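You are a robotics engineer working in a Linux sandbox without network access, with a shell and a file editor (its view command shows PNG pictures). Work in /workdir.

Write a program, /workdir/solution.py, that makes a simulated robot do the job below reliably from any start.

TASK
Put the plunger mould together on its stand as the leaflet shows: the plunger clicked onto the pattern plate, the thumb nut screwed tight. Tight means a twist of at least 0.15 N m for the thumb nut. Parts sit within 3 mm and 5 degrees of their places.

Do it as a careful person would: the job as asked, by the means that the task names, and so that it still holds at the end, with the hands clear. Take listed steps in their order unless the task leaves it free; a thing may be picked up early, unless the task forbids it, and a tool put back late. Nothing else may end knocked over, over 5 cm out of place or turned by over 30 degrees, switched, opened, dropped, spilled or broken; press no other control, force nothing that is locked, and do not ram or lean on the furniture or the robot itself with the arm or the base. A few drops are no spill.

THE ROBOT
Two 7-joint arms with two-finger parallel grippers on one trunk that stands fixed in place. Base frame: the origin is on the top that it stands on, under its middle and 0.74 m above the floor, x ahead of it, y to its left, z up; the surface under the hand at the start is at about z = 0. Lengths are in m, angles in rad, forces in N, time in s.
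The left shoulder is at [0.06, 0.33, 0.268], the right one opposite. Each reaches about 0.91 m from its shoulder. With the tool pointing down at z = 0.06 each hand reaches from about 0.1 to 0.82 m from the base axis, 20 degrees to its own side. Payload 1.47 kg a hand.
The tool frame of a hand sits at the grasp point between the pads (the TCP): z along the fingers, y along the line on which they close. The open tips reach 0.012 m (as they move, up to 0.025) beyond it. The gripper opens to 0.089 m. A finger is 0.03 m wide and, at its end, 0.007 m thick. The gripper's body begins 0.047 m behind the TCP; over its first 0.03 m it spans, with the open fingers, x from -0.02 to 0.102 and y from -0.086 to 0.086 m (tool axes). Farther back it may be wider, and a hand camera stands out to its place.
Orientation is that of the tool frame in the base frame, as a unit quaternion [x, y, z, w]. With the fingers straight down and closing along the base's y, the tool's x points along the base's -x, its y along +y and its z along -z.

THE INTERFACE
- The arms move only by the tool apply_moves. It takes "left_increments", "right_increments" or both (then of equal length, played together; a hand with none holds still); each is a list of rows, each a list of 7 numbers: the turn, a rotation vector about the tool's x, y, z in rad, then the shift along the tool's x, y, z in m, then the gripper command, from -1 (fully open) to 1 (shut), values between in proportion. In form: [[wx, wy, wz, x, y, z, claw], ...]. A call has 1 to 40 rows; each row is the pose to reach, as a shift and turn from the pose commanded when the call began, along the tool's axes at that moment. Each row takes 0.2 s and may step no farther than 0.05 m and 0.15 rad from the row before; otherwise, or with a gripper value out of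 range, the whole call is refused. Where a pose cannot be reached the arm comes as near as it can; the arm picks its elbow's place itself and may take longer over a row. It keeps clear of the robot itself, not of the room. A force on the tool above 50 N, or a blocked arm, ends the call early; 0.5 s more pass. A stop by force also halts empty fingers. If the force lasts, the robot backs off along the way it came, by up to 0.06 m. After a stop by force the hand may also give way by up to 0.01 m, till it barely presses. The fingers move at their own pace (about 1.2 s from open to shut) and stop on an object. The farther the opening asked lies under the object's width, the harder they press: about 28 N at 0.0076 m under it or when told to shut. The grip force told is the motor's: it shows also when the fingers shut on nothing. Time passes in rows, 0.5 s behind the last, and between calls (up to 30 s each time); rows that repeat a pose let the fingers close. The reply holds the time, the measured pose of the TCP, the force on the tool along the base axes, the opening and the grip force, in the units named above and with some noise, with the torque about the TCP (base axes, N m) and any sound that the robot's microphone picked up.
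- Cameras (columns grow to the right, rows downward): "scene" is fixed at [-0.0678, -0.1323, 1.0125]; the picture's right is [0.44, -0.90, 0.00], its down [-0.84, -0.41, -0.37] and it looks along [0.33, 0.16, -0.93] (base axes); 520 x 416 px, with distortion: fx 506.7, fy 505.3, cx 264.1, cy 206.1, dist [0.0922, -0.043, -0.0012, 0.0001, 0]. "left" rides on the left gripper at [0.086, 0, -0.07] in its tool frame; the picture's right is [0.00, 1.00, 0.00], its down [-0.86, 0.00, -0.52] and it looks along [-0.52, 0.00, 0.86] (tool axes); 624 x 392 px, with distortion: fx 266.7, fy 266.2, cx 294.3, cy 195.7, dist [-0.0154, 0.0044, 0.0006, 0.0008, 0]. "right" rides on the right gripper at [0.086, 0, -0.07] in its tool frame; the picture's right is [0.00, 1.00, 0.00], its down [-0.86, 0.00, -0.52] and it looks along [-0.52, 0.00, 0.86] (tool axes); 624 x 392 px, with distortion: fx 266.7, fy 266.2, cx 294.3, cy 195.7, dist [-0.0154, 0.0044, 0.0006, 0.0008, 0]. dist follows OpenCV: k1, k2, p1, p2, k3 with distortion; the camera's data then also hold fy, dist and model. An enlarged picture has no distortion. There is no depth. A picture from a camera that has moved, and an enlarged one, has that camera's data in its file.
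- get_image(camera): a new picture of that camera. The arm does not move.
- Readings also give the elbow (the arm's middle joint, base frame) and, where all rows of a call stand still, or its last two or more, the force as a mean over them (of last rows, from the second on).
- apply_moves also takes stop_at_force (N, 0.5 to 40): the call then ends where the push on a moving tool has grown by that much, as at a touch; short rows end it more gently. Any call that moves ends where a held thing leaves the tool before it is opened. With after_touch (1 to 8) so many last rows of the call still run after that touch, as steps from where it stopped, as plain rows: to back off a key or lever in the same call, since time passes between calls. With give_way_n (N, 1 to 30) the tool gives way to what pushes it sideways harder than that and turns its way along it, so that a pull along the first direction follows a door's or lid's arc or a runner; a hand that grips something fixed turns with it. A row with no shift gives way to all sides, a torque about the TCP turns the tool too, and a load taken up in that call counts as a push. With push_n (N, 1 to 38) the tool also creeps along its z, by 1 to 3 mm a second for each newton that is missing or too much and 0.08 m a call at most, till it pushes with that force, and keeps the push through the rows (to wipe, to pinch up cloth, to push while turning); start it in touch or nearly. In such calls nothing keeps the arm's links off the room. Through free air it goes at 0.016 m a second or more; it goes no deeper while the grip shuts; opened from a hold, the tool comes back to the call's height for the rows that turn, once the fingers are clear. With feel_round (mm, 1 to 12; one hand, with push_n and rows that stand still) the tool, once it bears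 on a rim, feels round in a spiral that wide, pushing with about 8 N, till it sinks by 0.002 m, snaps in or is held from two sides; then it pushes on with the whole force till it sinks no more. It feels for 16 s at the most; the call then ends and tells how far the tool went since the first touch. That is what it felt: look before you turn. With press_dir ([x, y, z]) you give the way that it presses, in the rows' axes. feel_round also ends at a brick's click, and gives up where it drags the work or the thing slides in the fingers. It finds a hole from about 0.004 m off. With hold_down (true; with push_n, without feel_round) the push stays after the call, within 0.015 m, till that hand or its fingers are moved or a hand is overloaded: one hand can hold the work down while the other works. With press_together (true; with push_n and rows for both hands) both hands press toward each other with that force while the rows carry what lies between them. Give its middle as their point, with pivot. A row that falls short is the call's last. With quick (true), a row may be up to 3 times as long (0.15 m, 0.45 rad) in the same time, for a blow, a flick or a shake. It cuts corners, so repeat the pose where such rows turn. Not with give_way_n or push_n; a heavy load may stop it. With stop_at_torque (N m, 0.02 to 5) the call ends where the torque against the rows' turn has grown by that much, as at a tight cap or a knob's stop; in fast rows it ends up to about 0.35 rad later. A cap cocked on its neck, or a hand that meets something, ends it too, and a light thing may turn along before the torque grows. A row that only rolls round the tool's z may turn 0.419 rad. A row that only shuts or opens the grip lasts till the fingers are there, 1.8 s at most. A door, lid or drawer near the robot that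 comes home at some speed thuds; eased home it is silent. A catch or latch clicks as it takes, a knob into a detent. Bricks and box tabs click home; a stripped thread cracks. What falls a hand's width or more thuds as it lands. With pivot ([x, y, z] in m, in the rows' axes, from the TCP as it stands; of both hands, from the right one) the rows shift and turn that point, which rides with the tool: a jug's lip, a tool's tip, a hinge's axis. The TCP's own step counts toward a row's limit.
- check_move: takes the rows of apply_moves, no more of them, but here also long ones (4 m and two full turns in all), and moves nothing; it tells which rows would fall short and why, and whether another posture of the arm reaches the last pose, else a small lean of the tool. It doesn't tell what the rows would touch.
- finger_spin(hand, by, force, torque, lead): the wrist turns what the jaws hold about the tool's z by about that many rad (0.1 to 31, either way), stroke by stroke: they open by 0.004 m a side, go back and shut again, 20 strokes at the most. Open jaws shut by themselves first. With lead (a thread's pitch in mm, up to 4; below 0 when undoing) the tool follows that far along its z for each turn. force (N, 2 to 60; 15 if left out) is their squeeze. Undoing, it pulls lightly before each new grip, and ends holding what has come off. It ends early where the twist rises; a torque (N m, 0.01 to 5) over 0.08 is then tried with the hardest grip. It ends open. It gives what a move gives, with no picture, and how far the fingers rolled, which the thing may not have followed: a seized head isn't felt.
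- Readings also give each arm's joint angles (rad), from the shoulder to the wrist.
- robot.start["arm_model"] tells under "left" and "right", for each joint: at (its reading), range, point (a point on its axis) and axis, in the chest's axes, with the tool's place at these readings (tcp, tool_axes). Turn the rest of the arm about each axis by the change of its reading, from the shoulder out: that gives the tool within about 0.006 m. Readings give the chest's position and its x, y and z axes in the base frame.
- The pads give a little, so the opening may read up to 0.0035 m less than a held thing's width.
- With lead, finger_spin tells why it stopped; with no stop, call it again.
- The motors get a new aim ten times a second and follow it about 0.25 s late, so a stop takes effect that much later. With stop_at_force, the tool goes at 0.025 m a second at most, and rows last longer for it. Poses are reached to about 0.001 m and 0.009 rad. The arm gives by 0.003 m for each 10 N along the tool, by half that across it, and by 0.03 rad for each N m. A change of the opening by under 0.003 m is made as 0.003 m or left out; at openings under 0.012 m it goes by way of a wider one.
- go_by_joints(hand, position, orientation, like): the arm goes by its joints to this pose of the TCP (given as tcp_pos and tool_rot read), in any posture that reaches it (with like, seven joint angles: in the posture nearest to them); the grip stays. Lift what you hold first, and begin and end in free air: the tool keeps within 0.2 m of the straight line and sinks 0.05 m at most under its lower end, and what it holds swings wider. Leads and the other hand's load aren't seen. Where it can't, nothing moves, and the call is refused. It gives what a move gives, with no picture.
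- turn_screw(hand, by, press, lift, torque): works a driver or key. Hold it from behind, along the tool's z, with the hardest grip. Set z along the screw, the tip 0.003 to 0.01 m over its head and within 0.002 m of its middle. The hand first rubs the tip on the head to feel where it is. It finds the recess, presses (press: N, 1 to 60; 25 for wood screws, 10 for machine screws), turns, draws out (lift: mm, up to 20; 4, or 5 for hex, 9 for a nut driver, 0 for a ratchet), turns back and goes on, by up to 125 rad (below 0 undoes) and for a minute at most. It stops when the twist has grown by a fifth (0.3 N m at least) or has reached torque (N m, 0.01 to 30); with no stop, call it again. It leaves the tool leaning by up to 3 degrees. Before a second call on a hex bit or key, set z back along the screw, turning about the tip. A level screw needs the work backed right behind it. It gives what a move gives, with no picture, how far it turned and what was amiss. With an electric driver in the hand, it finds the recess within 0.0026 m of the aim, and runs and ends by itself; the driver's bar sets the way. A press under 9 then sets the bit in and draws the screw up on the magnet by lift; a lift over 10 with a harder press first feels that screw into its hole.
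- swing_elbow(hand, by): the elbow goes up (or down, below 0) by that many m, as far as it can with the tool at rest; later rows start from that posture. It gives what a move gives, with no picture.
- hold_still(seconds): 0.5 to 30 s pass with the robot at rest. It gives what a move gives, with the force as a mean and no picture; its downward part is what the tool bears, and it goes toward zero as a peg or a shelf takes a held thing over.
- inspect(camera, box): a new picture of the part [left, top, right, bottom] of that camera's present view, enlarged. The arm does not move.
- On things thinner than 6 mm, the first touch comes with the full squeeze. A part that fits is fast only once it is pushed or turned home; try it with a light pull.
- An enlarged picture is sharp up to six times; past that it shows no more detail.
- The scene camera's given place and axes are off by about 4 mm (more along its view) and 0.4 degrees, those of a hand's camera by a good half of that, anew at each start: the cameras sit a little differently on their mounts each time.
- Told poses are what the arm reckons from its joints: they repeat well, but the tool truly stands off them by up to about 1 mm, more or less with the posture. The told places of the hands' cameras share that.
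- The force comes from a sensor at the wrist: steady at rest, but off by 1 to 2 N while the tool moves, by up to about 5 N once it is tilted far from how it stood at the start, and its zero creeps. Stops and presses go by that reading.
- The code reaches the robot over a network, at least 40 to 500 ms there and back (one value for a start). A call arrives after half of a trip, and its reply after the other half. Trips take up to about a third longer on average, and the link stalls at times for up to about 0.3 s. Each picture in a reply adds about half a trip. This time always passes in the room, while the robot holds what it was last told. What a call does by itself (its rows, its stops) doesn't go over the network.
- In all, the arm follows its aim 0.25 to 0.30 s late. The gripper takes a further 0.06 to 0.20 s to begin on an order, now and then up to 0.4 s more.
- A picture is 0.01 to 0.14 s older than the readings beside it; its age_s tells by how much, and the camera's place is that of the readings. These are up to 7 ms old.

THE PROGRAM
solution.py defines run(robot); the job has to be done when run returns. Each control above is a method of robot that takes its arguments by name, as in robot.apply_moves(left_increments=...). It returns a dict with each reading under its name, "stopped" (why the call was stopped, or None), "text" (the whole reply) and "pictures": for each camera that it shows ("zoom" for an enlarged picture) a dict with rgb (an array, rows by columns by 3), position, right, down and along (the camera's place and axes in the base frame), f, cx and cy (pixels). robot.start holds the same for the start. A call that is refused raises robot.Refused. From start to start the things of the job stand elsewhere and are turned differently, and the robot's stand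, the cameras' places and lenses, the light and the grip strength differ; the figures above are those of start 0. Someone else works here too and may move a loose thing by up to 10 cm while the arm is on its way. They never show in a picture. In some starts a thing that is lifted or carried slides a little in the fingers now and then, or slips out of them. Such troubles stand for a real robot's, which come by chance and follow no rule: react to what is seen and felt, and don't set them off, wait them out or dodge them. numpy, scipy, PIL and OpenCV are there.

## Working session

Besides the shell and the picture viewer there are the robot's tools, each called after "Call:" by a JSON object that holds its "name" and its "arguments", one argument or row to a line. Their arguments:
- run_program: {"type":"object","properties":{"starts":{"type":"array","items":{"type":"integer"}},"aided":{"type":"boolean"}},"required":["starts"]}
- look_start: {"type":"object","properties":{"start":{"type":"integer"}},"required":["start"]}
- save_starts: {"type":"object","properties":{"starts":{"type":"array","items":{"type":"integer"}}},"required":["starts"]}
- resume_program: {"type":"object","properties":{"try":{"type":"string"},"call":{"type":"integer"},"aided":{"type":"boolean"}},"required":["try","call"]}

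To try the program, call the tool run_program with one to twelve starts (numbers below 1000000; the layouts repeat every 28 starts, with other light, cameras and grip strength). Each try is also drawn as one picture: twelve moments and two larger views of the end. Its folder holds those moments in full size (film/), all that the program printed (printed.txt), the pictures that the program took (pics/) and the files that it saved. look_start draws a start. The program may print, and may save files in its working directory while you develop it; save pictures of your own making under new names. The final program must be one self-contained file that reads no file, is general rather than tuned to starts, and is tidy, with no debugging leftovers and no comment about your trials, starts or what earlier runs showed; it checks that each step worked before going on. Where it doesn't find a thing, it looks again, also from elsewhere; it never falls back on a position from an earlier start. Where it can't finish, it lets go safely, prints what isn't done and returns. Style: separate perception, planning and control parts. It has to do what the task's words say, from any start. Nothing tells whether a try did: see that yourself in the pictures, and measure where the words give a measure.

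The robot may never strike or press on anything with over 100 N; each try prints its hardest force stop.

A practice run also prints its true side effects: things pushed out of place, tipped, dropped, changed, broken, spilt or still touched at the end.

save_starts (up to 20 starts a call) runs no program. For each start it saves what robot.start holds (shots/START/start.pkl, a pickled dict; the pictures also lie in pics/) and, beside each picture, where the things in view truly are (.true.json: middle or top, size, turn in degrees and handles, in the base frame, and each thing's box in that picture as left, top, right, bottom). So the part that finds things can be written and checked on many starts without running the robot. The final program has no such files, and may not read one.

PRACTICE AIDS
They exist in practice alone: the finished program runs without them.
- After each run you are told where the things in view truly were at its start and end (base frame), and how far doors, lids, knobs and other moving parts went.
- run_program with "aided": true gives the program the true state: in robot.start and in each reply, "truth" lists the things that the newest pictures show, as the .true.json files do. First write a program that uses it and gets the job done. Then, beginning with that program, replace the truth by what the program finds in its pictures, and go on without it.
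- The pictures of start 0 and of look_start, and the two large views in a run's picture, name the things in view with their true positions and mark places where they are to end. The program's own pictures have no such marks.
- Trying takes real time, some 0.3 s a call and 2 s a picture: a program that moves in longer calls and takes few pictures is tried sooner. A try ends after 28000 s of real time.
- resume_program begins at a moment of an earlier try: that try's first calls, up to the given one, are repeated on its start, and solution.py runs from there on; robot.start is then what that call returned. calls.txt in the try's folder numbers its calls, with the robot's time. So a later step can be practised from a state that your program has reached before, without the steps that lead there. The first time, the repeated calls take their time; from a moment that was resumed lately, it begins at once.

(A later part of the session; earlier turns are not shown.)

```bash
cd /workdir && cat src/40_sites.py
```

```text
@dataclass(frozen=True)
class Grip:
    """A way to take a part between the pads, which close across its axis."""
    slant: float        # degrees between the fingers and its axis; below 0 the camera is toward its top
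    height: float       # the point on its axis that the pads take
    width: float
    cost: float = 0.0
    lengthwise: bool = False    # a bar is taken by its length, not by its width
    by_ends: bool = False       # the pads close along its axis instead
    turning: bool = False       # the fingertips stay short, to clear the table when it has been turned over
    along: float = 0.0          # how far the pads stay back from its middle
    spare: float = 0.016        # how much wider than it the fingers open

    @property
    def opening(self):
        return min(self.width + self.spare, FULL_GAP)

    def lean(self, tilt):
        """How far from straight down the fingers point when the part has a tilt."""
        return wrap(np.radians(abs(self.slant)) - tilt)

    def tool_in_part(self, part):
        """The tool's pose in the part's frame, with the fingers' lower corner just off the table."""
        tilt, lean = part.rest, self.lean(part.rest)
        room = place_of(part.kind.resting((0, 0), 0, tilt))[2] + self.height * np.cos(tilt) - 0.002
        sine, cosine = max(abs(np.sin(lean)), 1e-6), max(np.cos(lean), 0.1)
        if self.turning:
            across = np.clip((room - 0.005 * cosine) / sine, 0.0045, 0.0245)
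        else:
            across = np.clip(room / 2 / sine, 0.0045, 0.015)
        inset = min((room - across * sine) / cosine, 0.005 if self.turning else 0.014)
        flip = 1 if self.slant >= 0 else -1
        pads = shift([-flip * np.sign(lean) * (0.015 - across), 0, inset - finger_reach(self.width)])
        back = -np.copysign(self.along, lean + 1e-6) * np.array([np.cos(tilt), 0, np.sin(tilt)])
        return (shift(Z * self.height) @ turn(Z * np.pi / 2 * self.lengthwise)
                @ turn(X * np.pi / 2 * self.by_ends) @ shift(back)
                @ turn(Y * (np.pi - np.radians(abs(self.slant)))) @ turn(Z * np.pi * (flip < 0)) @ pads)

    def load(self, part):
        """The part in the tool frame, when taken as it rests."""
        return Thing(part.kind, inverse(self.tool_in_part(part)))


def grips(height, width, *slants, cost=0.0, **details):
    """Grips at the slants to either side, dearer in the order given."""
    return tuple(Grip(side * slant, height, width, cost + 0.8 * rank, **details)
                 for rank, slant in enumerate(slants) for side in ((1, -1) if slant % 180 else (1,)))


def turning_grips(height, width, tilt=0, **details):
    """Grips that turn a low part by a right angle to a tilt (degrees); with its camera under it a hand leans less."""
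    return tuple(Grip(np.sign(lean) * tilt + lean, height, width, 2.0, turning=True, **details)
                 for lean in (-55, -61, 35, 29))


def end_grips(kind):
    """Grips by the two ends of a round part that lies on its side."""
    ends = functools.partial(grips, kind.height / 2, kind.height, by_ends=True, spare=0.012)
    return ends(90, 70, 110, cost=4.0) + ends(65, 115, cost=7.0, along=0.4 * kind.radius + 0.003)


def fallen_grips(kind, low, high, width):
    """Grips for a flat round part that lies on its rim or upside down, at two heights near its faces."""
    middle = (low + high) / 2
    return (turning_grips(high, width) + turning_grips(low, width, 90) + end_grips(kind)
            + grips(middle, width, 90, 180, cost=1.0) + grips(middle, width, 70, 110, 160, cost=2.5, spare=0.008)
            + grips(middle, width, 180, 165, 150, cost=3.0, along=0.006, spare=0.008))


# The grips that put a part on the mould, and further ones that only move it or stand it up.
FITTING_GRIPS = {
    PLATE: grips(0.008, 0.047, 0, 12, 22),
    PLUNGER: grips(0.06, 0.010, 0),
    BARREL: (Grip(30, 0.056, 0.055), Grip(-30, 0.056, 0.055, 1.5)),
    SPRING: grips(0.036, 0.0156, 0, 15, 30),
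    COLLAR: grips(0.007, 0.024, 0, 12, 22),
    HANDLE: grips(0.009, 0.022, 0),
    NUT: grips(0.014, 0.0265, 0)}
CRAMPED = {"cost": 2.5, "spare": 0.008}
MOVING_GRIPS = {
    STAND: grips(0.038, 0.045, 0, 20, 40),
    PLATE: (grips(0.008, 0.047, 32, 42)
            + grips(0.008, 0.047, 25, cost=2.0, along=0.007)
            + grips(0.008, 0.047, 0, 15, along=0.007, **CRAMPED)
            + fallen_grips(PLATE, 0.004, 0.008, 0.047)),
    PLUNGER: (grips(0.05, 0.010, 47, 65, 80, 102, 125)
              + grips(0.072, 0.010, 58, cost=1.0)
              + grips(0.072, 0.010, 80, 102, 125, 145, **CRAMPED)
              + grips(0.035, 0.010, 25, 60, 102, 125, **CRAMPED)
              + grips(0.006, 0.0465, 102, 125, 145, 75, cost=4.0, spare=0.01)),
    BARREL: (grips(0.056, 0.055, 0)
             + grips(0.045, 0.055, 45, 65)
             + grips(0.03, 0.055, 90, 115, 135, cost=1.0)
             + grips(0.012, 0.055, 180, 150, 110, 80, **CRAMPED)
             + grips(0.054, 0.055, 15, 45, 70, 100, **CRAMPED)
             + end_grips(BARREL)),
    SPRING: (grips(0.03, 0.0156, 45, 65)
             + grips(0.03, 0.0156, 35, 55, 90, **CRAMPED)
             + grips(0.04, 0.0156, 35, 60, 90, **CRAMPED)
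             + end_grips(SPRING)),
    COLLAR: (grips(0.007, 0.024, 32, 42)
             + grips(0.007, 0.024, 25, cost=2.0, along=0.006)
             + grips(0.007, 0.024, 0, 15, along=0.006, **CRAMPED)
             + turning_grips(0.008, 0.024)
             + grips(0.005, 0.024, 90, 70, **CRAMPED)
             + end_grips(COLLAR)),
    HANDLE: (grips(0.009, 0.022, 15, 30)
             + grips(0.009, 0.022, 0, 20, 40, cost=0.5, along=0.028)
             + grips(0.008, 0.079, 10, 22, 36, 90, 70, cost=1.0, lengthwise=True)
             + turning_grips(0.009, 0.079, lengthwise=True)
             + grips(0.007, 0.014, 90, 65, cost=3.0, lengthwise=True, by_ends=True, along=0.026)),
    NUT: (grips(0.012, 0.0265, 15, 30, 42)
          + grips(0.012, 0.0265, 32, cost=2.0, along=0.009)
          + grips(0.012, 0.0265, 0, 15, along=0.006, **CRAMPED)
          + fallen_grips(NUT, 0.008, 0.014, 0.0265))}
GRIPS = {kind: FITTING_GRIPS.get(kind, ()) + further for kind, further in MOVING_GRIPS.items()}
YAWS = np.radians(np.arange(0, 360, 15))
MAX_FALL = 0.014        # of a part that cannot be lowered all the way to the table
NUDGE = 0.035           # how far the stand may be set aside
NUT_OPENING, HANDLE_OPENING = 0.042, 0.04
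STROKE = np.pi / 2      # how far the wrist rolls at a time for the nut, and at most to match the handle to its square


def turns_of(part):
    """The part in each yaw that looks the same."""
    count = 24 if not part.kind.has_heading(part.rest) else 2 if part.kind.reversible else 1
    return [Thing(part.kind, turned_about(part.frame, Z * 2 * np.pi * k / count, part.middle)) for k in range(count)]


def layings(kind, spot, tilt):
    """The ways, other than its turns, in which a part can rest at a spot with a tilt."""
    count = 1 if not kind.has_heading(tilt) else 4 if kind.reversible else 8
    return [Thing(kind, kind.resting(spot, k * np.pi / 4, tilt)) for k in range(count)]


def next_tilt(part):
    """The next way of resting on a part's way to standing upright."""
    return LYING if part.rest > 0.75 * np.pi else UPRIGHT


def looking_at(tool, point, sight):
    """The tool's pose, shifted so that the point lies at sight in its frame."""
    return pose(tool[:3, :3], point - tool[:3, :3] @ sight)


def placing(load, goal, tool):
    """The tool's pose that has the load, given in its frame, at the goal. A round load's yaw is left as in tool."""
    if load.kind.sides:
        return goal.frame @ inverse(load.frame)
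    tool = turn(np.cross(axis_of(tool @ load.frame), axis_of(goal.frame))) @ tool
    return shift(goal.middle - load.moved(tool).middle) @ tool


def corners_of(thing):
    return np.concatenate(thing.pieces())


def fingertips(tool, gap):
    """The height of the fingers' lowest corner."""
    return carry(tool, [(x * 0.015, y * gap / 2, finger_reach(gap)) for x, y in SQUARE])[:, 2].min()


def line_to_part(part, tool, gap, lift):
    """The poses to look at a part from, to hover over it and to take it, with the fingers off the table.

    Over a part on the table, a hand that leans hovers a little back from it.
    """
    tool = shift(Z * max(0.001 - fingertips(tool, gap), 0)) @ tool
    corners = corners_of(part)
    back = axis_of(tool) * (-0.018, -0.018, 0) * (corners[:, 2].min() < 0.01)
    nearest = ((corners - part.middle) @ axis_of(tool)).min()
    look = looking_at(tool, part.middle, np.array([0.005, 0, 0.07 - nearest]))
    look[2, 3] = max(look[2, 3], tool[2, 3] + lift + 0.02)
    return np.array([look, shift(Z * lift + back) @ tool, tool])


def fall_of(load, part, tool):
    """How far a load falls to where it is to rest, when the tool lets go of it."""
    return load.moved(tool).middle[2] - part.middle[2]


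def can_set_down(part, grip, tilt):
    """Whether a part that is taken with a grip can be set down with a tilt, where there is room all round."""
    load, there = grip.load(part), Thing(part.kind, part.kind.resting((0, 0), 0, tilt))
    tool, body = line_to_part(there, there.frame @ inverse(load.frame), grip.width, 0)[-1], np.array(HAND_BODY)
    return (abs(grip.lean(tilt)) < 1.3 and fall_of(load, there, tool) < MAX_FALL
            and np.min(carry(tool, body[:, :3])[:, 2] - body[:, 3]) > 0.006)


def line_to_seat(part, tool, top, gap):
    """The poses to look past the load at the mould's top from, to hover over it and to let go of the part."""
    load = carry(inverse(tool), corners_of(part)) - place_of(CAMERA)
    depth = load[:, 2].max() + 0.04
    sight = place_of(CAMERA) + (max(np.max(load[:, 0] / load[:, 2]) * depth + 0.03, -0.05), 0, depth)
    seat = place_of(part.frame)[2]
    rise = max(top[2] + 0.012 - seat, max(top[2], seat + part.kind.height) + 0.016 - fingertips(tool, gap))
    return np.array([looking_at(tool, top, sight), shift(Z * rise) @ tool, tool])


def line_to_handle(handle, slant):
    """The poses in which a hand comes up to the handle's end from the side, and holds it clear of the nut."""
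    lean = np.radians(abs(slant))
    corner = np.array([-0.016, 0, HANDLE.height - 0.001 - 0.014 / np.tan(lean)])
    flip = 1 if slant > 0 else -1
    tool = (handle.frame @ shift(corner) @ turn(Y * (np.pi - lean)) @ turn(Z * np.pi * (flip < 0))
            @ shift([flip * 0.015, 0, -finger_reach(0.022)]))
    back = handle.frame[:3, 0] * -1
    return np.array([shift(0.065 * back + 0.015 * Z) @ tool, shift(0.03 * back) @ tool, tool])


@dataclass(frozen=True, eq=False)
class Site:
    """A line of tool poses to a part, the first to look from and the last to act at, and the postures along it."""
    hand: str
    part: Thing
    poses: np.ndarray
    postures: np.ndarray
    cost: float


def follow_lines(lines, travel_room, leg_rooms, now, roll):
    """The ways in which an arm can follow lines of poses (n, 3, 4, 4): (index of the line, postures, cost).

    Each of the two legs has its room. At the end the wrist rolls on by roll.
    """
    chain = travel_room.chain
    index, joints = chain.postures(lines[:, 0])
    keep = chain.slack(joints) > 0.06
    if keep.any():
        keep[keep] = travel_room.travel_gap(joints[keep]) > 0
    index, trail = index[keep], joints[keep][:, None]
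    cost = 0.15 * joint_distance(trail[:, 0], now)
    worst = np.ones((3, len(index)))
    stops = [(room, lines[:, leg] + share * (lines[:, leg + 1] - lines[:, leg]))
             for leg, room in enumerate(leg_rooms) for share in (1 / 3, 2 / 3, 1)]
    stops += [(leg_rooms[-1], lines[:, -1] @ turn(Z * angle))
              for angle in np.linspace(0, roll, 1 + int(np.ceil(roll / 0.4)))[1:]]
    for room, targets in stops:
        if not len(index):
            return []
        joints, reached = chain.solve(targets[index], trail[:, -1], rounds=5)
        things, top, rest = room.gaps(joints)
        slack, stride = chain.slack(joints), joint_distance(joints, trail[:, -1])
        keep = reached & (things > 0) & (top > -0.002) & (rest > 0) & (slack > 0.02) & (stride < 0.45)
        worst = np.minimum(worst, [things / 0.012, rest / 0.05, slack / 0.6])[:, keep]
        trail = np.concatenate([trail, joints[:, None]], 1)[keep]
        index, cost = index[keep], (cost + 2 * stride ** 2)[keep]
    cramped = 3 * ((1 - worst) ** 2).sum(0) + 3 * (worst[2] < 0.16)
    awkward_wrist = 0.15 * np.abs(trail[:, -1, 4]) + 0.3 * (np.abs(trail[:, -1, 5]) < 0.25)
    return list(zip(index, trail, cost + cramped + awkward_wrist))


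@dataclass(eq=False)
class Body:
    """An arm as it stands."""
    chain: Chain
    joints: np.ndarray
    gap: float
    load: Thing = None      # in the tool frame

    def balls(self, joints=None, fingers=True):
        """Balls (x, y, z, radius) that fill it, as it stands or in all the given postures."""
        tool_balls = [HAND_BODY] + [finger_balls(self.gap)] * fingers + ([balls_of(self.load)] if self.load else [])
        postures = np.atleast_2d(self.joints if joints is None else joints)
        centres, radii = self.chain.balls(postures, np.vstack(tool_balls))
        return np.c_[centres.reshape(-1, 3), np.tile(radii, len(centres))]

    def berth(self, joints=None, hand=0.02, fingers=True):
        """Its balls, grown by what the other arm has to keep away from its links and from its hand."""
        balls = self.balls(joints, fingers).reshape(1 if joints is None else len(joints), -1, 4)
        links = np.where(self.chain.ball_links < 3, 0.042, 0.03)
        balls[..., 3] += np.r_[links, np.full(balls.shape[1] - len(links), hand)]
        return balls.reshape(-1, 4)


@dataclass(eq=False)
class World:
    """What stands where: the loose things, and the stand with the parts put on it so far; both by their kind."""
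    table: Table
    loose: dict
    mould: dict

    def things(self):
        return [*self.loose.values(), *self.mould.values()]

    def top(self):
        """The highest point on the mould's axis."""
        highest = max(self.mould.values(), key=lambda part: part.top[2])
        return highest.top

    def shift_mould(self, by, but=None):
        self.mould = {kind: part if kind is but else part.moved(shift(by)) for kind, part in self.mould.items()}

    def off_centre(self):
        """How far the parts stand aside of the stand's axis."""
        return (self.top() - self.mould[STAND].top) * (1, 1, 0)

    def is_over_mould(self, part):
        return bool(self.mould) and part.frame[2, 3] > 0.01 and norm((part.middle - self.top())[:2]) < 0.02

    def lift(self, part):
        """How far a part has to go straight up to be free."""
        return max(0.04, self.top()[2] + 0.015 - part.frame[2, 3]) if self.is_over_mould(part) else 0.04

    def seated(self, kind, yaw=0.0):
        """A part where it belongs."""
        return Thing(kind, shift([*self.top()[:2], SEAT[kind]]) @ turn(Z * yaw))


@dataclass(frozen=True)
class Transfer:
    """One hand takes a part at one site and leaves it at another: on the mould, or on the table for now."""
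< truncated lines 315-381 >
...st) if gap[i] > 0]
        yield from options[order[:9:3] + order[9::max(len(order) // 3, 1)]]

    def lookouts(self, hand, spot):
        """High postures over the table, about a spot first, in which the wrist can roll all the way round."""
        places = place_of(self.bodies[hand].chain.tool(self.resting[hand]))
        over = (places[:, 2] > 0.3) & (self.world.table.beyond(places) < -0.03)
        order = np.argsort(norm(places[over] - spot - self.random.normal(0, 0.1, 3)))
        return (joints for joints in self.resting[hand][over][order] if self.can_roll(hand, joints))

    def can_roll(self, hand, joints):
        rolled = np.array([np.r_[joints[:6], roll] for roll in np.linspace(-3, 3, 13)])
        return self.room(hand).travel_gap(rolled).min() > 0

    def is_clear(self, hand):
        """Whether a hand is clear of the table and its things."""
        things, top, _ = self.room(hand).gaps(self.bodies[hand].joints[None])
        return things[0] > 0.008 and top[0] > 0.02

    # ---- Sites ----

    def sites(self, hand, parts, lines, gap, touched, load=None, roll=0.0, partner=None, squeeze=False):
        """The sites at which a hand can work along one of the lines to the parts, the easiest first.

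        The partner is the other arm, if that works right beside it; else the first site leaves that arm room to wait.
        """
        def room(without, carried, other_arm, tight):
            things = [thing for thing in self.world.things() if thing.kind not in without]
            return Room(self.bodies[hand].chain, self.world.table, things, gap, carried, other_arm, tight)

        wide, narrow = (partner.berth(), partner.berth(hand=0.008, fingers=False)) if partner else (NO_BALLS, NO_BALLS)
        legs = [room(touched, carried, narrow, squeeze) for carried in (load, None)]
        travel = room([parts[0].kind], None if squeeze else load, wide, False)
        ways = follow_lines(np.array(lines), travel, legs, self.bodies[hand].joints, roll)
        failed = [site.postures[-1] for site in self.failed if site.hand == hand]
        sites = []
        for i, trail, cost in ways:
            failures = sum(joint_distance(trail, joints).min() < 0.3 for joints in failed)
            sites.append(Site(hand, parts[i], lines[i], trail, cost + 2.5 * failures))
        sites.sort(key=lambda site: site.cost)
        return sites if partner else list(itertools.dropwhile(lambda site: not self.leaves_room(site), sites))

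    def part_sites(self, hand, parts, load, grip, squeeze=False):
        """Where a hand has one of the parts in its fingers as the load: to take it from there, or to put it there."""
        touched = (load.kind, *self.world.mould) if self.world.is_over_mould(parts[0]) else (load.kind,)
        lines = [line_to_part(part, part.frame @ inverse(load.frame), grip.width, self.world.lift(part))
                 for part in parts]
        fall = fall_of(load, parts[0], lines[0][-1])
        sites = self.sites(hand, parts, lines, grip.opening, touched, load, squeeze=squeeze) if fall < MAX_FALL else []
        return [replace(site, cost=site.cost + 300 * fall) for site in sites]

    def picks(self, part, ways=None, squeeze=False):
        """The best (grip, site) for each way (hand, grip), or each given one, to take a part; the easiest first."""
        ways = itertools.product(HANDS, GRIPS[part.kind]) if ways is None else ways
        found = [(grip, site) for hand, grip in ways if abs(grip.lean(part.rest)) < 1.1
                 for site in self.part_sites(hand, turns_of(part), grip.load(part), grip, squeeze)[:1]]
        return sorted(found, key=lambda pick: pick[0].cost + pick[1].cost)

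    def seats(self, kind):
        """The best site for each way (hand, grip) that can put a part on the mould."""
        found, parts = {}, [self.world.seated(kind, yaw) for yaw in YAWS]
        roll = STROKE * (kind in (HANDLE, NUT))
        for hand, grip in itertools.product(HANDS, FITTING_GRIPS[kind]):
            load = grip.load(parts[0])
            lines = [line_to_seat(part, part.frame @ inverse(load.frame), self.world.top(), grip.opening)
                     for part in parts]
            for site in self.sites(hand, parts, lines, grip.opening, (kind, *self.world.mould), load, roll)[:1]:
                found[hand, grip] = site
        return found

    def viewpoint(self, kind):
        """A site from which a hand sees a part on the mould, however high it hangs there."""
        picks = self.picks(Thing(kind, shift(self.world.top())))
        if not picks:
            raise Trouble("no hand can look at the mould")
        return picks[0]

    def close_look(self, part):
        """A site from which a hand sees a loose part from close by."""
        others = [thing for thing in self.world.things() if thing.kind is not part.kind]
        tools = [turn(Z * yaw) @ turn(Y * (np.pi + lean)) for yaw in YAWS[::2] for lean in (-0.1, -0.4, 0.15)]
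        for share, distance in itertools.product((0.9, 0.5), (0.08, 0.12, 0.17)):
            looks = [looking_at(tool, part.middle, Z * (part.kind.height / 2 + distance)) for tool in tools]
            lines = [[look] * 3 for look in looks
                     if unobstructed(corners_of(part), place_of(look @ CAMERA), others).mean() > share]
            sites = [site for hand in HANDS if lines
                     for site in self.sites(hand, [part] * len(lines), lines, FULL_GAP, ())]
            if sites:
                return cheapest(sites)
        raise Trouble(f"no hand can look at the {part.kind.name}")

    # ---- Moving parts ----

    def free_spots(self, part, tilt, hands):
        """Places on the table with room for a part, the nearest and handiest for the hands first."""
        kind, table = part.kind, self.world.table
        spots = np.array([(x, y, 0) for x in np.arange(0.0, 0.62, 0.02) for y in np.arange(-0.6, 0.6, 0.02)])
        posts = np.array([post for thing in self.world.things() if thing.kind is not kind for post in posts_of(thing)]
                         + [(0, 0, 0.1, 1)] + [(*body.chain.foot[:2], 0.12, 1) for body in self.bodies.values()])
        to_posts = norm(spots[:, None, :2] - posts[:, :2]) - posts[:, 2] - 0.3 * np.minimum(posts[:, 3], 0.1)
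        room = np.min([to_posts.min(1), table.easel_distance(spots) - 0.04, -table.beyond(spots) - 0.08], 0)
        room -= norm(corners_of(Thing(kind, kind.resting((0, 0), 0, tilt)))[:, :2]).max()
        unhandy = sum((norm(spots - self.bodies[hand].chain.foot) - 0.36) ** 2 for hand in hands)
        cost = 10 * unhandy - 6 * np.minimum(room, 0.07) + 0.5 * norm(spots - part.middle)
        chosen = []
        for i in np.argsort(cost):
            if room[i] > 0.012 and all(norm(spots[i] - spot) > 0.07 for spot in chosen):
                chosen.append(spots[i])
        return chosen[:10]

    def relay(self, part, picks, tilt, hands, onward_cost):
        """The best (cost, way) to put a part down elsewhere with a tilt, counting the cost of going on from there."""
        best, picks = (np.inf, None), [(grip, pick) for grip, pick in picks if can_set_down(part, grip, tilt)][:6]
        for rank, spot in enumerate(self.free_spots(part, tilt, hands) if picks else ()):
            for there in layings(part.kind, spot, tilt):
                if best[1] and (rank > 3 or best[0] < 2 * self.EASY):
                    return best
                way = cheapest(Transfer(grip, pick, drop, False) for grip, pick in picks
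                               for drop in self.part_sites(pick.hand, turns_of(there), grip.load(part), grip)[:1])
                if way:
                    best = min(best, (way.cost + onward_cost(there), way), key=lambda found: found[0])
        return best

    def transfer(self, part):
        """The next move that brings a part nearer to the mould.

        That is onto the mould if a hand can do that easily; else nearer to upright, to where the next move is easy;
        else to such a place as it rests now; else it is a neighbour's move out of the way.
        """
        kind = part.kind
        seats = self.seats(kind)
        if not seats:
            raise Trouble(f"no hand can bring the {kind.name} to the mould")

        def fitting(thing):
            return cheapest(Transfer(grip, pick, seats[pick.hand, grip], True)
                            for grip, pick in self.picks(thing, seats))

        def onward_cost(thing):
            if thing.rest == UPRIGHT:
                return getattr(fitting(thing), "cost", np.inf)
            usable = [grip for grip in GRIPS[kind] if can_set_down(thing, grip, next_tilt(thing))]
            ways = itertools.product(HANDS, usable)
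            return min((grip.cost + pick.cost for grip, pick in self.picks(thing, ways)), default=np.inf)

        def by_table(picks):
            fitter, _ = min(seats, key=lambda way: seats[way].cost + way[1].cost)
            hands = [fitter] + [pick.hand for _, pick in picks[:1]]
            cost, move = self.relay(part, picks, next_tilt(part), hands, onward_cost)
            if direct and direct.cost < cost + 2:
                return direct
            return move if move or part.rest == UPRIGHT else self.relay(part, picks, part.rest, hands, onward_cost)[1]

        direct = fitting(part) if part.rest == UPRIGHT else None
        if direct and direct.cost < self.EASY:
            return direct
        move = by_table(self.picks(part)) or self.clearing(part) or by_table(self.picks(part, squeeze=True))
        if not move:
            raise Trouble(f"no hand can take the {kind.name}")
        return move

    def clearing(self, part):
        """A move that takes another part away from one that it hems in, or None."""
        def distance(thing):
            return norm(thing.middle - part.middle)

        trial = Planner(self.bodies, replace(self.world, loose=dict(self.world.loose)))
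        for thing in sorted(self.world.loose.values(), key=distance):
            if thing.kind in PARTS and 0 < distance(thing) < 0.2:
                del trial.world.loose[thing.kind]
                if trial.picks(part):
                    return self.relay(thing, self.picks(thing), thing.rest, HANDS,
                                      lambda there: 0 if distance(there) > distance(thing) + 0.07 else np.inf)[1]
        return None

    def aside(self, hand, grip):
        """A site at which a hand can put its load down."""
        body = self.bodies[hand]
        kind, held = body.load.kind, body.load.moved(body.chain.tool(body.joints))
        for tilt in sorted(kind.tilts + kind.falls, key=lambda rest: abs(rest - held.tilt)):
            for spot in self.free_spots(held, tilt, [hand]):
                parts = [part for there in layings(kind, spot, tilt) for part in turns_of(there)]
                if sites := self.part_sites(hand, parts, body.load, grip):
                    return sites[0]
        raise Trouble(f"there is no room to put the {kind.name} down")

    # ---- Screwing ----

    def tightening(self, handle_yaw):
        """The sites at which one hand holds the handle and the other turns the nut; the handle may turn for them."""
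        grip = FITTING_GRIPS[NUT][0]
        nuts = turns_of(self.world.seated(NUT))
        lines = [line_to_part(nut, nut.frame @ grip.tool_in_part(nut), grip.width, 0.03) for nut in nuts]
        handles = [self.world.seated(HANDLE, handle_yaw + yaw) for yaw in YAWS]

        def twists(hand, partner=None):
            return self.sites(hand, nuts, lines, grip.opening, self.world.mould, roll=STROKE, partner=partner)

        def holdings(hand, slant):
            approaches = [line_to_handle(handle, slant) for handle in handles]
            return self.sites(hand, handles, approaches, HANDLE_OPENING, self.world.mould)[:12]

        holds = [replace(site, cost=site.cost + dear + 0.3 * (abs(wrap(site.part.yaw - handle_yaw, np.pi)) > 0.01))
                 for hand in HANDS if twists(other(hand))
                 for slant, dear in ((90, 0.1), (75, 0), (60, 0.3), (-90, 1)) for site in holdings(hand, slant)]
        best_cost, best, tried = np.inf, None, []
        for hold in sorted(holds, key=lambda site: site.cost):
            if hold.cost > best_cost - 1 or len(tried) > (15 if best else 60):
                break
            if any(hold.hand == site.hand and joint_distance(hold.postures[-1], site.postures[-1]) < 0.35
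                   for site in tried):
                continue
            tried.append(hold)
            holder = replace(self.bodies[hold.hand], joints=hold.postures[-1], gap=0.03, load=None)
            for twist in twists(other(hold.hand), holder)[:1]:
                if hold.cost + twist.cost < best_cost:
                    best_cost, best = hold.cost + twist.cost, (hold, twist)
        if best is None:
            raise Trouble("the two hands cannot reach the handle and the nut together")
        return best

    # ---- The stand's place ----

    def workload(self, stand):
        """How hard it is to build the mould on a stand that stands so."""
        fixed = {kind: thing for kind, thing in self.world.loose.items() if kind not in PARTS}
        trial, cost = Planner(self.bodies, World(self.world.table, fixed, {STAND: stand})), 0.0
        for kind in PARTS:
            cost += min((site.cost for site in trial.seats(kind).values()), default=np.inf)
            if cost == np.inf:
                return cost
            trial.world.mould[kind] = trial.world.seated(kind)
        try:
            return cost + sum(site.cost for site in trial.tightening(0.0))
        except Trouble:
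            return np.inf

    def stand_shift(self):
        """The (grip, site, shift) to set the empty stand a little aside, if that makes the work much easier."""
        stand = self.world.mould[STAND]
        least, best = self.workload(stand) - 2.0, None
        if least < 1.8 * self.EASY:
            return None
        posts = np.array([post for thing in self.world.loose.values() for post in posts_of(thing)] + [(0, 0, 0.06, 1)]
                         + [(*body.chain.foot[:2], 0.07, 1) for body in self.bodies.values()])
        picks = [(grip, site) for hand in HANDS for grip in GRIPS[STAND]
                 for site in self.part_sites(hand, turns_of(stand), grip.load(stand), grip)[:40:4]]
        for by in (NUDGE * heading(bearing) for bearing in YAWS[::2]):
            there = stand.moved(shift(by))
            room = np.min(norm(there.middle[:2] - posts[:, :2]) - posts[:, 2]) - STAND.radius
            cost = self.workload(there) + 60 * max(0.03 - room, 0) if room > 0.005 else np.inf
            for grip, site in sorted(picks, key=lambda pick: pick[0].cost + pick[1].cost):
                if cost < least and self.part_sites(site.hand, [site.part.moved(shift(by))], grip.load(stand), grip):
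                    least, best = cost, (grip, site, by)
        return best
```

```bash
cd /workdir && cat src/00_head.py src/10_things.py src/50_arm.py
```

```text
"""Put the plunger mould together on its stand with a two-armed robot.

The file has five parts: geometry, what is known of the things, perception
(pictures to poses), planning (poses to postures and paths) and control (the
robot's calls). The job at the end ties them together.
"""
import functools
import itertools
from dataclasses import dataclass, replace

import cv2
import numpy as np
from scipy.sparse.csgraph import dijkstra
from scipy.spatial.transform import Rotation

HANDS = ("left", "right")
X, Y, Z = np.eye(3)


class Trouble(Exception):
    """A step did not work out; it may be tried again."""


class Refusal(Trouble):
    """The robot refused a call, and nothing moved."""


class Bump(Trouble):
    """An arm ran into something."""


# =============================================================================
# Geometry: poses are 4 x 4 matrices, alone or in stacks
# =============================================================================

def norm(v):
    return np.linalg.norm(v, axis=-1)


def unit(v):
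    return v / np.maximum(norm(v), 1e-12)[..., None]


def wrap(angle, period=2 * np.pi):
    return (angle + period / 2) % period - period / 2


def heading(angle):
    return np.array([np.cos(angle), np.sin(angle), 0.0])


def pose(rotation=np.eye(3), position=(0, 0, 0)):
    matrix = np.eye(4)
    matrix[:3, :3], matrix[:3, 3] = rotation, position
    return matrix


def shift(vector):
    return pose(position=vector)


def turn(vector):
    return pose(Rotation.from_rotvec(vector).as_matrix())


def turned_about(frame, vector, point):
    """The pose after a turn about an axis through a point, both in the base frame."""
    return shift(point) @ turn(vector) @ shift(-np.asarray(point)) @ frame


def inverse(frame):
    return np.linalg.inv(frame)


def carry(frame, points):
    """Points given in a frame, expressed in the frame's parent."""
    return np.asarray(points) @ np.swapaxes(frame[..., :3, :3], -1, -2) + frame[..., None, :3, 3]


def place_of(frame):
    return frame[..., :3, 3]


def axis_of(frame):
    return frame[..., :3, 2]


def rotation_vector(frame):
    return Rotation.from_matrix(frame[..., :3, :3]).as_rotvec()


def angle_between(a, b):
    return np.arccos(np.clip(np.sum(unit(a) * unit(b), -1), -1, 1))


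# =============================================================================
# The things: each has its origin in the middle of its underside, z along its axis
# =============================================================================

UPRIGHT, LYING, UPSIDE_DOWN = 0.0, np.pi / 2, np.pi
SQUARE = ((1, 1), (-1, 1), (-1, -1), (1, -1))
LOBE_DEPTH = 0.001


@dataclass(frozen=True, eq=False)
class Kind:
    """A body of revolution, or a bar or block if it has sides."""
    name: str
    colour: str
    outline_mm: tuple               # (radius, height) from the bottom up
    tilts: tuple = (UPRIGHT,)       # the leans of its axis in which it can rest
    sides: tuple = ()               # half length and half width
    hole_mm: float = 0              # half the width of the hole in its top
    blunt_mm: tuple = ()            # corners of the outline that show no edge, nor does the wall above them
    lobes: int = 0                  # round its widest part
    coloured: tuple = (0, 1)        # the heights between which it has its colour
    falls: tuple = ()               # further leans in which it may rest after a fall
    reversible: bool = False        # its two ends are alike

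    @property
    def outline(self):
        return np.array(self.outline_mm) / 1000

    @property
    def height(self):
        return self.outline[-1, 1]

    @property
    def radius(self):
        return self.outline[:, 0].max()

    def ring(self, radius, height):
        """The corners of its cross-section at a corner of the outline."""
        if self.sides:
            return np.array([(x * self.sides[0], y * self.sides[1], height) for x, y in SQUARE])
        points = circle(radius, height, int(np.clip(radius * 6000, 24, 96)))
        if self.lobes and radius == self.radius:
            angles = np.arctan2(points[:, 1:2], points[:, :1])
            points[:, :2] *= 1 - LOBE_DEPTH / radius * np.sin(self.lobes / 2 * angles) ** 2
        return points

    def holes(self):
        half = self.hole_mm / 1000
        square = np.array([(x * half, y * half, self.height) for x, y in SQUARE])
        return [square if self.sides else circle(half, self.height, 32)] if half else []

    def pieces(self, heights=(0, 1)):
        """Clouds of points whose convex hulls make up the body."""
        if self.sides:
            return [np.r_[self.ring(0, 0), self.ring(0, self.height)]]
        return [np.r_[circle(*low, 20), circle(*high, 20)] for low, high in itertools.pairwise(self.outline)
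                if heights[0] <= low[1] < high[1] <= heights[1]]

    def has_heading(self, tilt):
        """Whether it matters which way it points when it rests with a tilt."""
        return bool(self.sides) or tilt not in (UPRIGHT, UPSIDE_DOWN)

    def resting(self, xy, yaw=0.0, tilt=UPRIGHT):
        """Its pose on the table, with its middle over xy."""
        frame = turn(Z * yaw) @ turn((-X if self.sides else Y) * tilt)
        half_width = self.sides[1] if self.sides else self.outline[:, 0]
        lowest = np.min(self.outline[:, 1] * np.cos(tilt) - half_width * np.sin(tilt))
        middle = axis_of(frame) * self.height / 2
        return shift([xy[0] - middle[0], xy[1] - middle[1], -lowest]) @ frame

    def contains(self, points, skin=0.0):
        """Which points, given in its own frame, lie deeper inside than skin."""
        height = points[..., 2]
        within = (height > skin) & (height < self.height - skin)
        if self.sides:
            return within & np.all(np.abs(points[..., :2]) < np.subtract(self.sides, skin), -1)
        radii, heights = self.outline[:, 0], self.outline[:, 1] + 1e-9 * np.arange(len(self.outline))
        wall = np.minimum(np.interp(height - skin, heights, radii), np.interp(height + skin, heights, radii))
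        return within & (norm(points[..., :2]) < wall - skin - LOBE_DEPTH * bool(self.lobes))


def circle(radius, height, count):
    angles = np.arange(count) * 2 * np.pi / count
    return np.c_[radius * np.cos(angles), radius * np.sin(angles), np.full(count, height)]


STAND = Kind("stand", "dark or wood", ((45, 0), (45, 14), (22.5, 14), (22.5, 48), (16.5, 48), (14.5, 52)))
PLATE = Kind("pattern plate", "pink", ((23.4, 0), (23.4, 11.6), (5.75, 11.6), (5.75, 17.8), (5.25, 19.4)),
             falls=(LYING, UPSIDE_DOWN))
PLUNGER = Kind("plunger", "green",
               ((23.25, 0), (23.25, 10.8), (4.6, 10.8), (4.6, 84), (3.4, 84), (3.4, 98), (3, 98), (3, 108.8), (2, 110)),
               tilts=(np.radians(101.8), UPRIGHT), blunt_mm=((3.4, 84), (3.4, 98)), coloured=(0, 0.085))
BARREL = Kind("barrel", "grey", ((27.5, 0), (27.5, 64), (11, 64), (11, 74)), (UPRIGHT, LYING), hole_mm=5.6,
              falls=(np.radians(149), UPSIDE_DOWN))
SPRING = Kind("spring", "grey", ((7, 0), (7.5, 0.8), (7.5, 44), (7, 45)), (UPRIGHT, LYING),
              blunt_mm=((7, 0), (7, 45)), reversible=True)
COLLAR = Kind("collar", "yellow", ((11.85, 0), (11.85, 10)), hole_mm=6.45, falls=(LYING,), reversible=True)
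HANDLE = Kind("handle", "green", ((41.5, 0), (41.5, 14)), sides=(0.0395, 0.0106), hole_mm=3.8,
              falls=(LYING,), reversible=True)
NUT = Kind("thumb nut", "pink", ((7, 0), (7, 4.85), (13.95, 4.85), (13.95, 17), (11, 19)), lobes=8,
           coloured=(0.0048, 1), falls=(LYING, UPSIDE_DOWN))
SHANK = Kind("square shank", "grey", ((5, 0), (5, 14)), sides=(0.0035, 0.0035))
BLOCK = Kind("peg block", "wood", ((42.5, 0), (42.5, 12)), sides=(0.03, 0.03))
TUB = Kind("tub", "yellow", ((55, 0), (55, 112), (56, 112), (56, 128)), coloured=(0.11, 1))
PARTS = (PLATE, PLUNGER, BARREL, SPRING, COLLAR, HANDLE, NUT)
# The height of each part's underside over the table in the finished mould.
SEAT = {STAND: 0.0, PLATE: 0.048, PLUNGER: 0.060, BARREL: 0.014, SPRING: 0.088, COLLAR: 0.133,
        HANDLE: 0.144, NUT: 0.158}
# The leaflet's easel, seen from its side: (back from its front edge, height); and its width.
EASEL, EASEL_WIDTH = np.array([(0, 0), (0.134, 0.265), (0.14, 0.265), (0.193, 0)]), 0.42


@dataclass(frozen=True, eq=False)
class Thing:
    """A kind of thing at a pose."""
    kind: Kind
    frame: np.ndarray

    @property
    def middle(self):
        return place_of(self.frame) + axis_of(self.frame) * self.kind.height / 2

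    @property
    def tilt(self):
        return angle_between(axis_of(self.frame), Z)

    @property
    def top(self):
        return place_of(self.frame) + axis_of(self.frame) * self.kind.height

    @property
    def rest(self):
        """The tilt of the way of resting that it is nearest to."""
        return min(self.kind.tilts + self.kind.falls, key=lambda tilt: abs(tilt - self.tilt))

    @property
    def yaw(self):
        return np.arctan2(-self.frame[0, 1], self.frame[1, 1])

    def pieces(self, heights=(0, 1)):
        return [carry(self.frame, piece) for piece in self.kind.pieces(heights)]

    def bare_pieces(self, eye):
        """The pieces that hide some of its colour from an eye."""
        low = self.kind.coloured[0]
        return self.pieces((0, low + 1e-4)) if low and (eye - place_of(self.frame)) @ axis_of(self.frame) < low else []

    def moved(self, by):
        return Thing(self.kind, by @ self.frame)

    def contains(self, points, skin=0.0):
        return self.kind.contains((points - place_of(self.frame)) @ self.frame[:3, :3], skin)


# =============================================================================
# Control: the robot's calls
# =============================================================================

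GIVE = 0.0003       # how far the arm gives along the tool for each newton
SHUT = 1.0
FAST_ROLL = 0.41    # the most that a row rolls the wrist


def claw_for(gap):
    return float(max(1 - 2 * gap / FULL_GAP, -1))


class Rig:
    """The robot, with the newest readings of both arms."""

    def __init__(self, robot):
        self.robot = robot
        self.arms = {hand: Arm(self, hand, robot.start) for hand in HANDS}
        self.sounds = []

    def call(self, control, **arguments):
        """Make one of the robot's calls, and note the readings and sounds in its reply."""
        try:
            reply = getattr(self.robot, control)(**arguments)
        except self.robot.Refused as refusal:
            raise Refusal(f"the robot refused a call: {refusal}") from None
        for arm in self.arms.values():
            arm.read(reply)
        self.sounds += [line for line in reply["text"].splitlines() if line.startswith("heard")]
        return reply

    def rest(self):
        """Let the arms come to rest, and take steady readings."""
        self.call("hold_still", seconds=0.5)

    def robot_balls(self):
        """Centres and radii of balls that cover the robot in pictures."""
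        arms = [replace(arm.body, load=None).balls() for arm in self.arms.values()]
        balls = np.vstack([np.vstack(arms) * (1, 1, 1, 1.1) + (0, 0, 0, 0.003),
                           balls_along(MAST, 0.6) + (0, 0, 0, 0.005),
                           [(*arm.body.chain.foot, 0.072) for arm in self.arms.values()]])
        return balls[:, :3], balls[:, 3]


class Arm:
    """One arm with its gripper and camera."""

    def __init__(self, rig, hand, start):
        self.rig, self.hand = rig, hand
        self.body = Body(Chain(start, hand), np.zeros(7), FULL_GAP)
        self.claw, self.grip = -1.0, None
        self.lens, self.mount, self.balance = start["pictures"][hand], CAMERA, None
        self.tool = self.force = self.torque = None
        self.read(start)

    def read(self, reply):
        def get(name):
            return np.array(reply[f"{self.hand}_{name}"], float)

        if f"{self.hand}_tcp_pos" in reply:
            self.tool = pose(Rotation.from_quat(get("tool_rot")).as_matrix(), get("tcp_pos"))
            self.force, self.torque = get("ft_force"), get("wrist_torque")
            self.body.joints, self.body.gap = get("joint angles"), float(get("finger_gap"))

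    @property
    def held(self):
        """The load, in the base frame."""
        return self.body.load.moved(self.tool)

    def picture(self):
        return self.rig.call("get_image", camera=self.hand)["pictures"][self.hand]

    def close_up(self, points, margin):
        """An enlarged picture of the points, with a margin (m) round them."""
        whole = Picture(self.lens, self.tool @ self.mount)
        pixels, border = whole.project(points), margin * whole.focal[0] / whole.depth(points).min()
        size = (whole.width, whole.height)
        low, high = np.clip(pixels.min(0) - border, 0, size), np.clip(pixels.max(0) + border, 0, size)
        if (high - low).min() < 12:
            raise Trouble("what was to be looked at is out of view")
        reply = self.rig.call("inspect", camera=self.hand, box=[int(edge) for edge in (*low, *high)])
        return Picture(reply["pictures"]["zoom"], self.tool @ self.mount)

    def fingers(self):
        return finger_blocks(self.tool, self.body.gap)

    def play(self, rows, **options):
        """Run rows of (turn, shift, claw); without a claw the grip stays as it is."""
        rows = [[*map(float, row), self.claw][:7] for row in rows]
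        self.claw = rows[-1][6]
        return self.checked(self.rig.call("apply_moves", **{f"{self.hand}_increments": rows}, **options), bool(options))

    def checked(self, reply, may_stop):
        """The reply of a move, unless it shows that the load is lost or that the arm ran into something."""
        load = self.body.load
        if load and (self.body.gap < 0.6 * self.grip.width or "left the tool" in (reply["stopped"] or "")):
            self.body.load = None
            raise Trouble(f"the {load.kind.name} slipped out of the fingers")
        if reply["stopped"] and not may_stop:
            raise Bump(f"the {self.hand} arm was {reply['stopped']}")
        return reply

    def miss(self, target):
        """The turn and shift that lead to a pose, in the tool frame."""
        change = inverse(self.tool) @ target
        return np.r_[rotation_vector(change), place_of(change)]

    def rows_to(self, target, stride=0.02, twist=0.14):
        """Rows that lead straight to a pose, each by a stride (m) or twist (rad) at most."""
        change = self.miss(target)
        count = int(np.clip(np.ceil(max(norm(change[:3]) / twist, norm(change[3:]) / stride)), 1, 40))
        return np.linspace(0, change, count + 1)[1:]

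    def confirm(self, target):
        """Make sure that the tool has got to a pose."""
        left = self.miss(target)
        if norm(left[3:]) > 0.005 or norm(left[:3]) > 0.05:
            raise Trouble(f"the {self.hand} arm falls short of a pose")

    def move(self, target):
        """Go straight to a pose through free air."""
        self.play(self.rows_to(target))
        self.confirm(target)

    def rise(self, height):
        """Go straight up, as far as the arm can."""
        self.play(self.rows_to(shift(Z * height) @ self.tool))

    def feel(self, target, force=3.0, stride=0.003):
        """Go slowly toward a pose until something is touched; tells whether it was."""
        touched = bool(self.play(self.rows_to(target, stride), stop_at_force=force)["stopped"])
        if not touched:
            self.confirm(target)
        return touched

    def roll(self, angle, twist=0.14, **options):
        """Roll about the tool's axis; tells whether that was stopped."""
        count = max(int(np.ceil(abs(angle) / twist)), 1)
        return bool(self.play(np.linspace(0, (0, 0, angle, 0, 0, 0), count + 1)[1:], **options)["stopped"])

    def regrip(self, target, gap):
        """Open, roll to a pose and shut again. Gives the torque that was read with open fingers."""
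        self.open(gap)
        self.roll(self.miss(target)[2], FAST_ROLL)
        if norm(self.miss(target)[3:]) > 0.001:
            self.move(target)
        unloaded = self.torque
        self.shut()
        return unloaded

    def press(self, force, rows=5, **options):
        """Push straight down with a force."""
        down = [float(part) for part in -Z @ self.tool[:3, :3]]
        return self.play(np.zeros((rows, 6)), push_n=force, press_dir=down, **options)

    def ease(self, unloaded):
        """Take a downward push off, till the force reads as it did in free air."""
        for _ in range(3):
            push = (self.force - unloaded)[2]
            if push < 2.0:
                return
            self.play(self.rows_to(shift(Z * GIVE * push) @ self.tool))

    def follow(self, postures):
        """Go by the joints through postures, in short legs. Gives the leg (start, end) that is refused, if any."""
        chain = self.body.chain
        for start, end in itertools.pairwise(postures):
            legs = int(np.ceil(np.max(np.abs(end - start) / (0.7, 0.7, 0.7, 0.7, 0.7, 0.7, 1.6)) + 1e-6))
            for joints in np.linspace(start, end, legs + 1)[1:]:
                tool = chain.tool(joints)
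                position, orientation = place_of(tool).tolist(), Rotation.from_matrix(tool[:3, :3]).as_quat().tolist()
                try:
                    reply = self.rig.call("go_by_joints", hand=self.hand, position=position, orientation=orientation,
                                          like=joints.tolist())
                except Refusal:
                    return self.body.joints, joints
                self.checked(reply, may_stop=False)
        return None

    def open(self, gap):
        self.body.load = None
        self.claw = claw_for(gap)
        if abs(self.body.gap - gap) > 0.002:
            self.play(np.zeros((1, 6)))

    def shut(self):
        self.claw = SHUT
        self.play(np.zeros((1, 6)))
```

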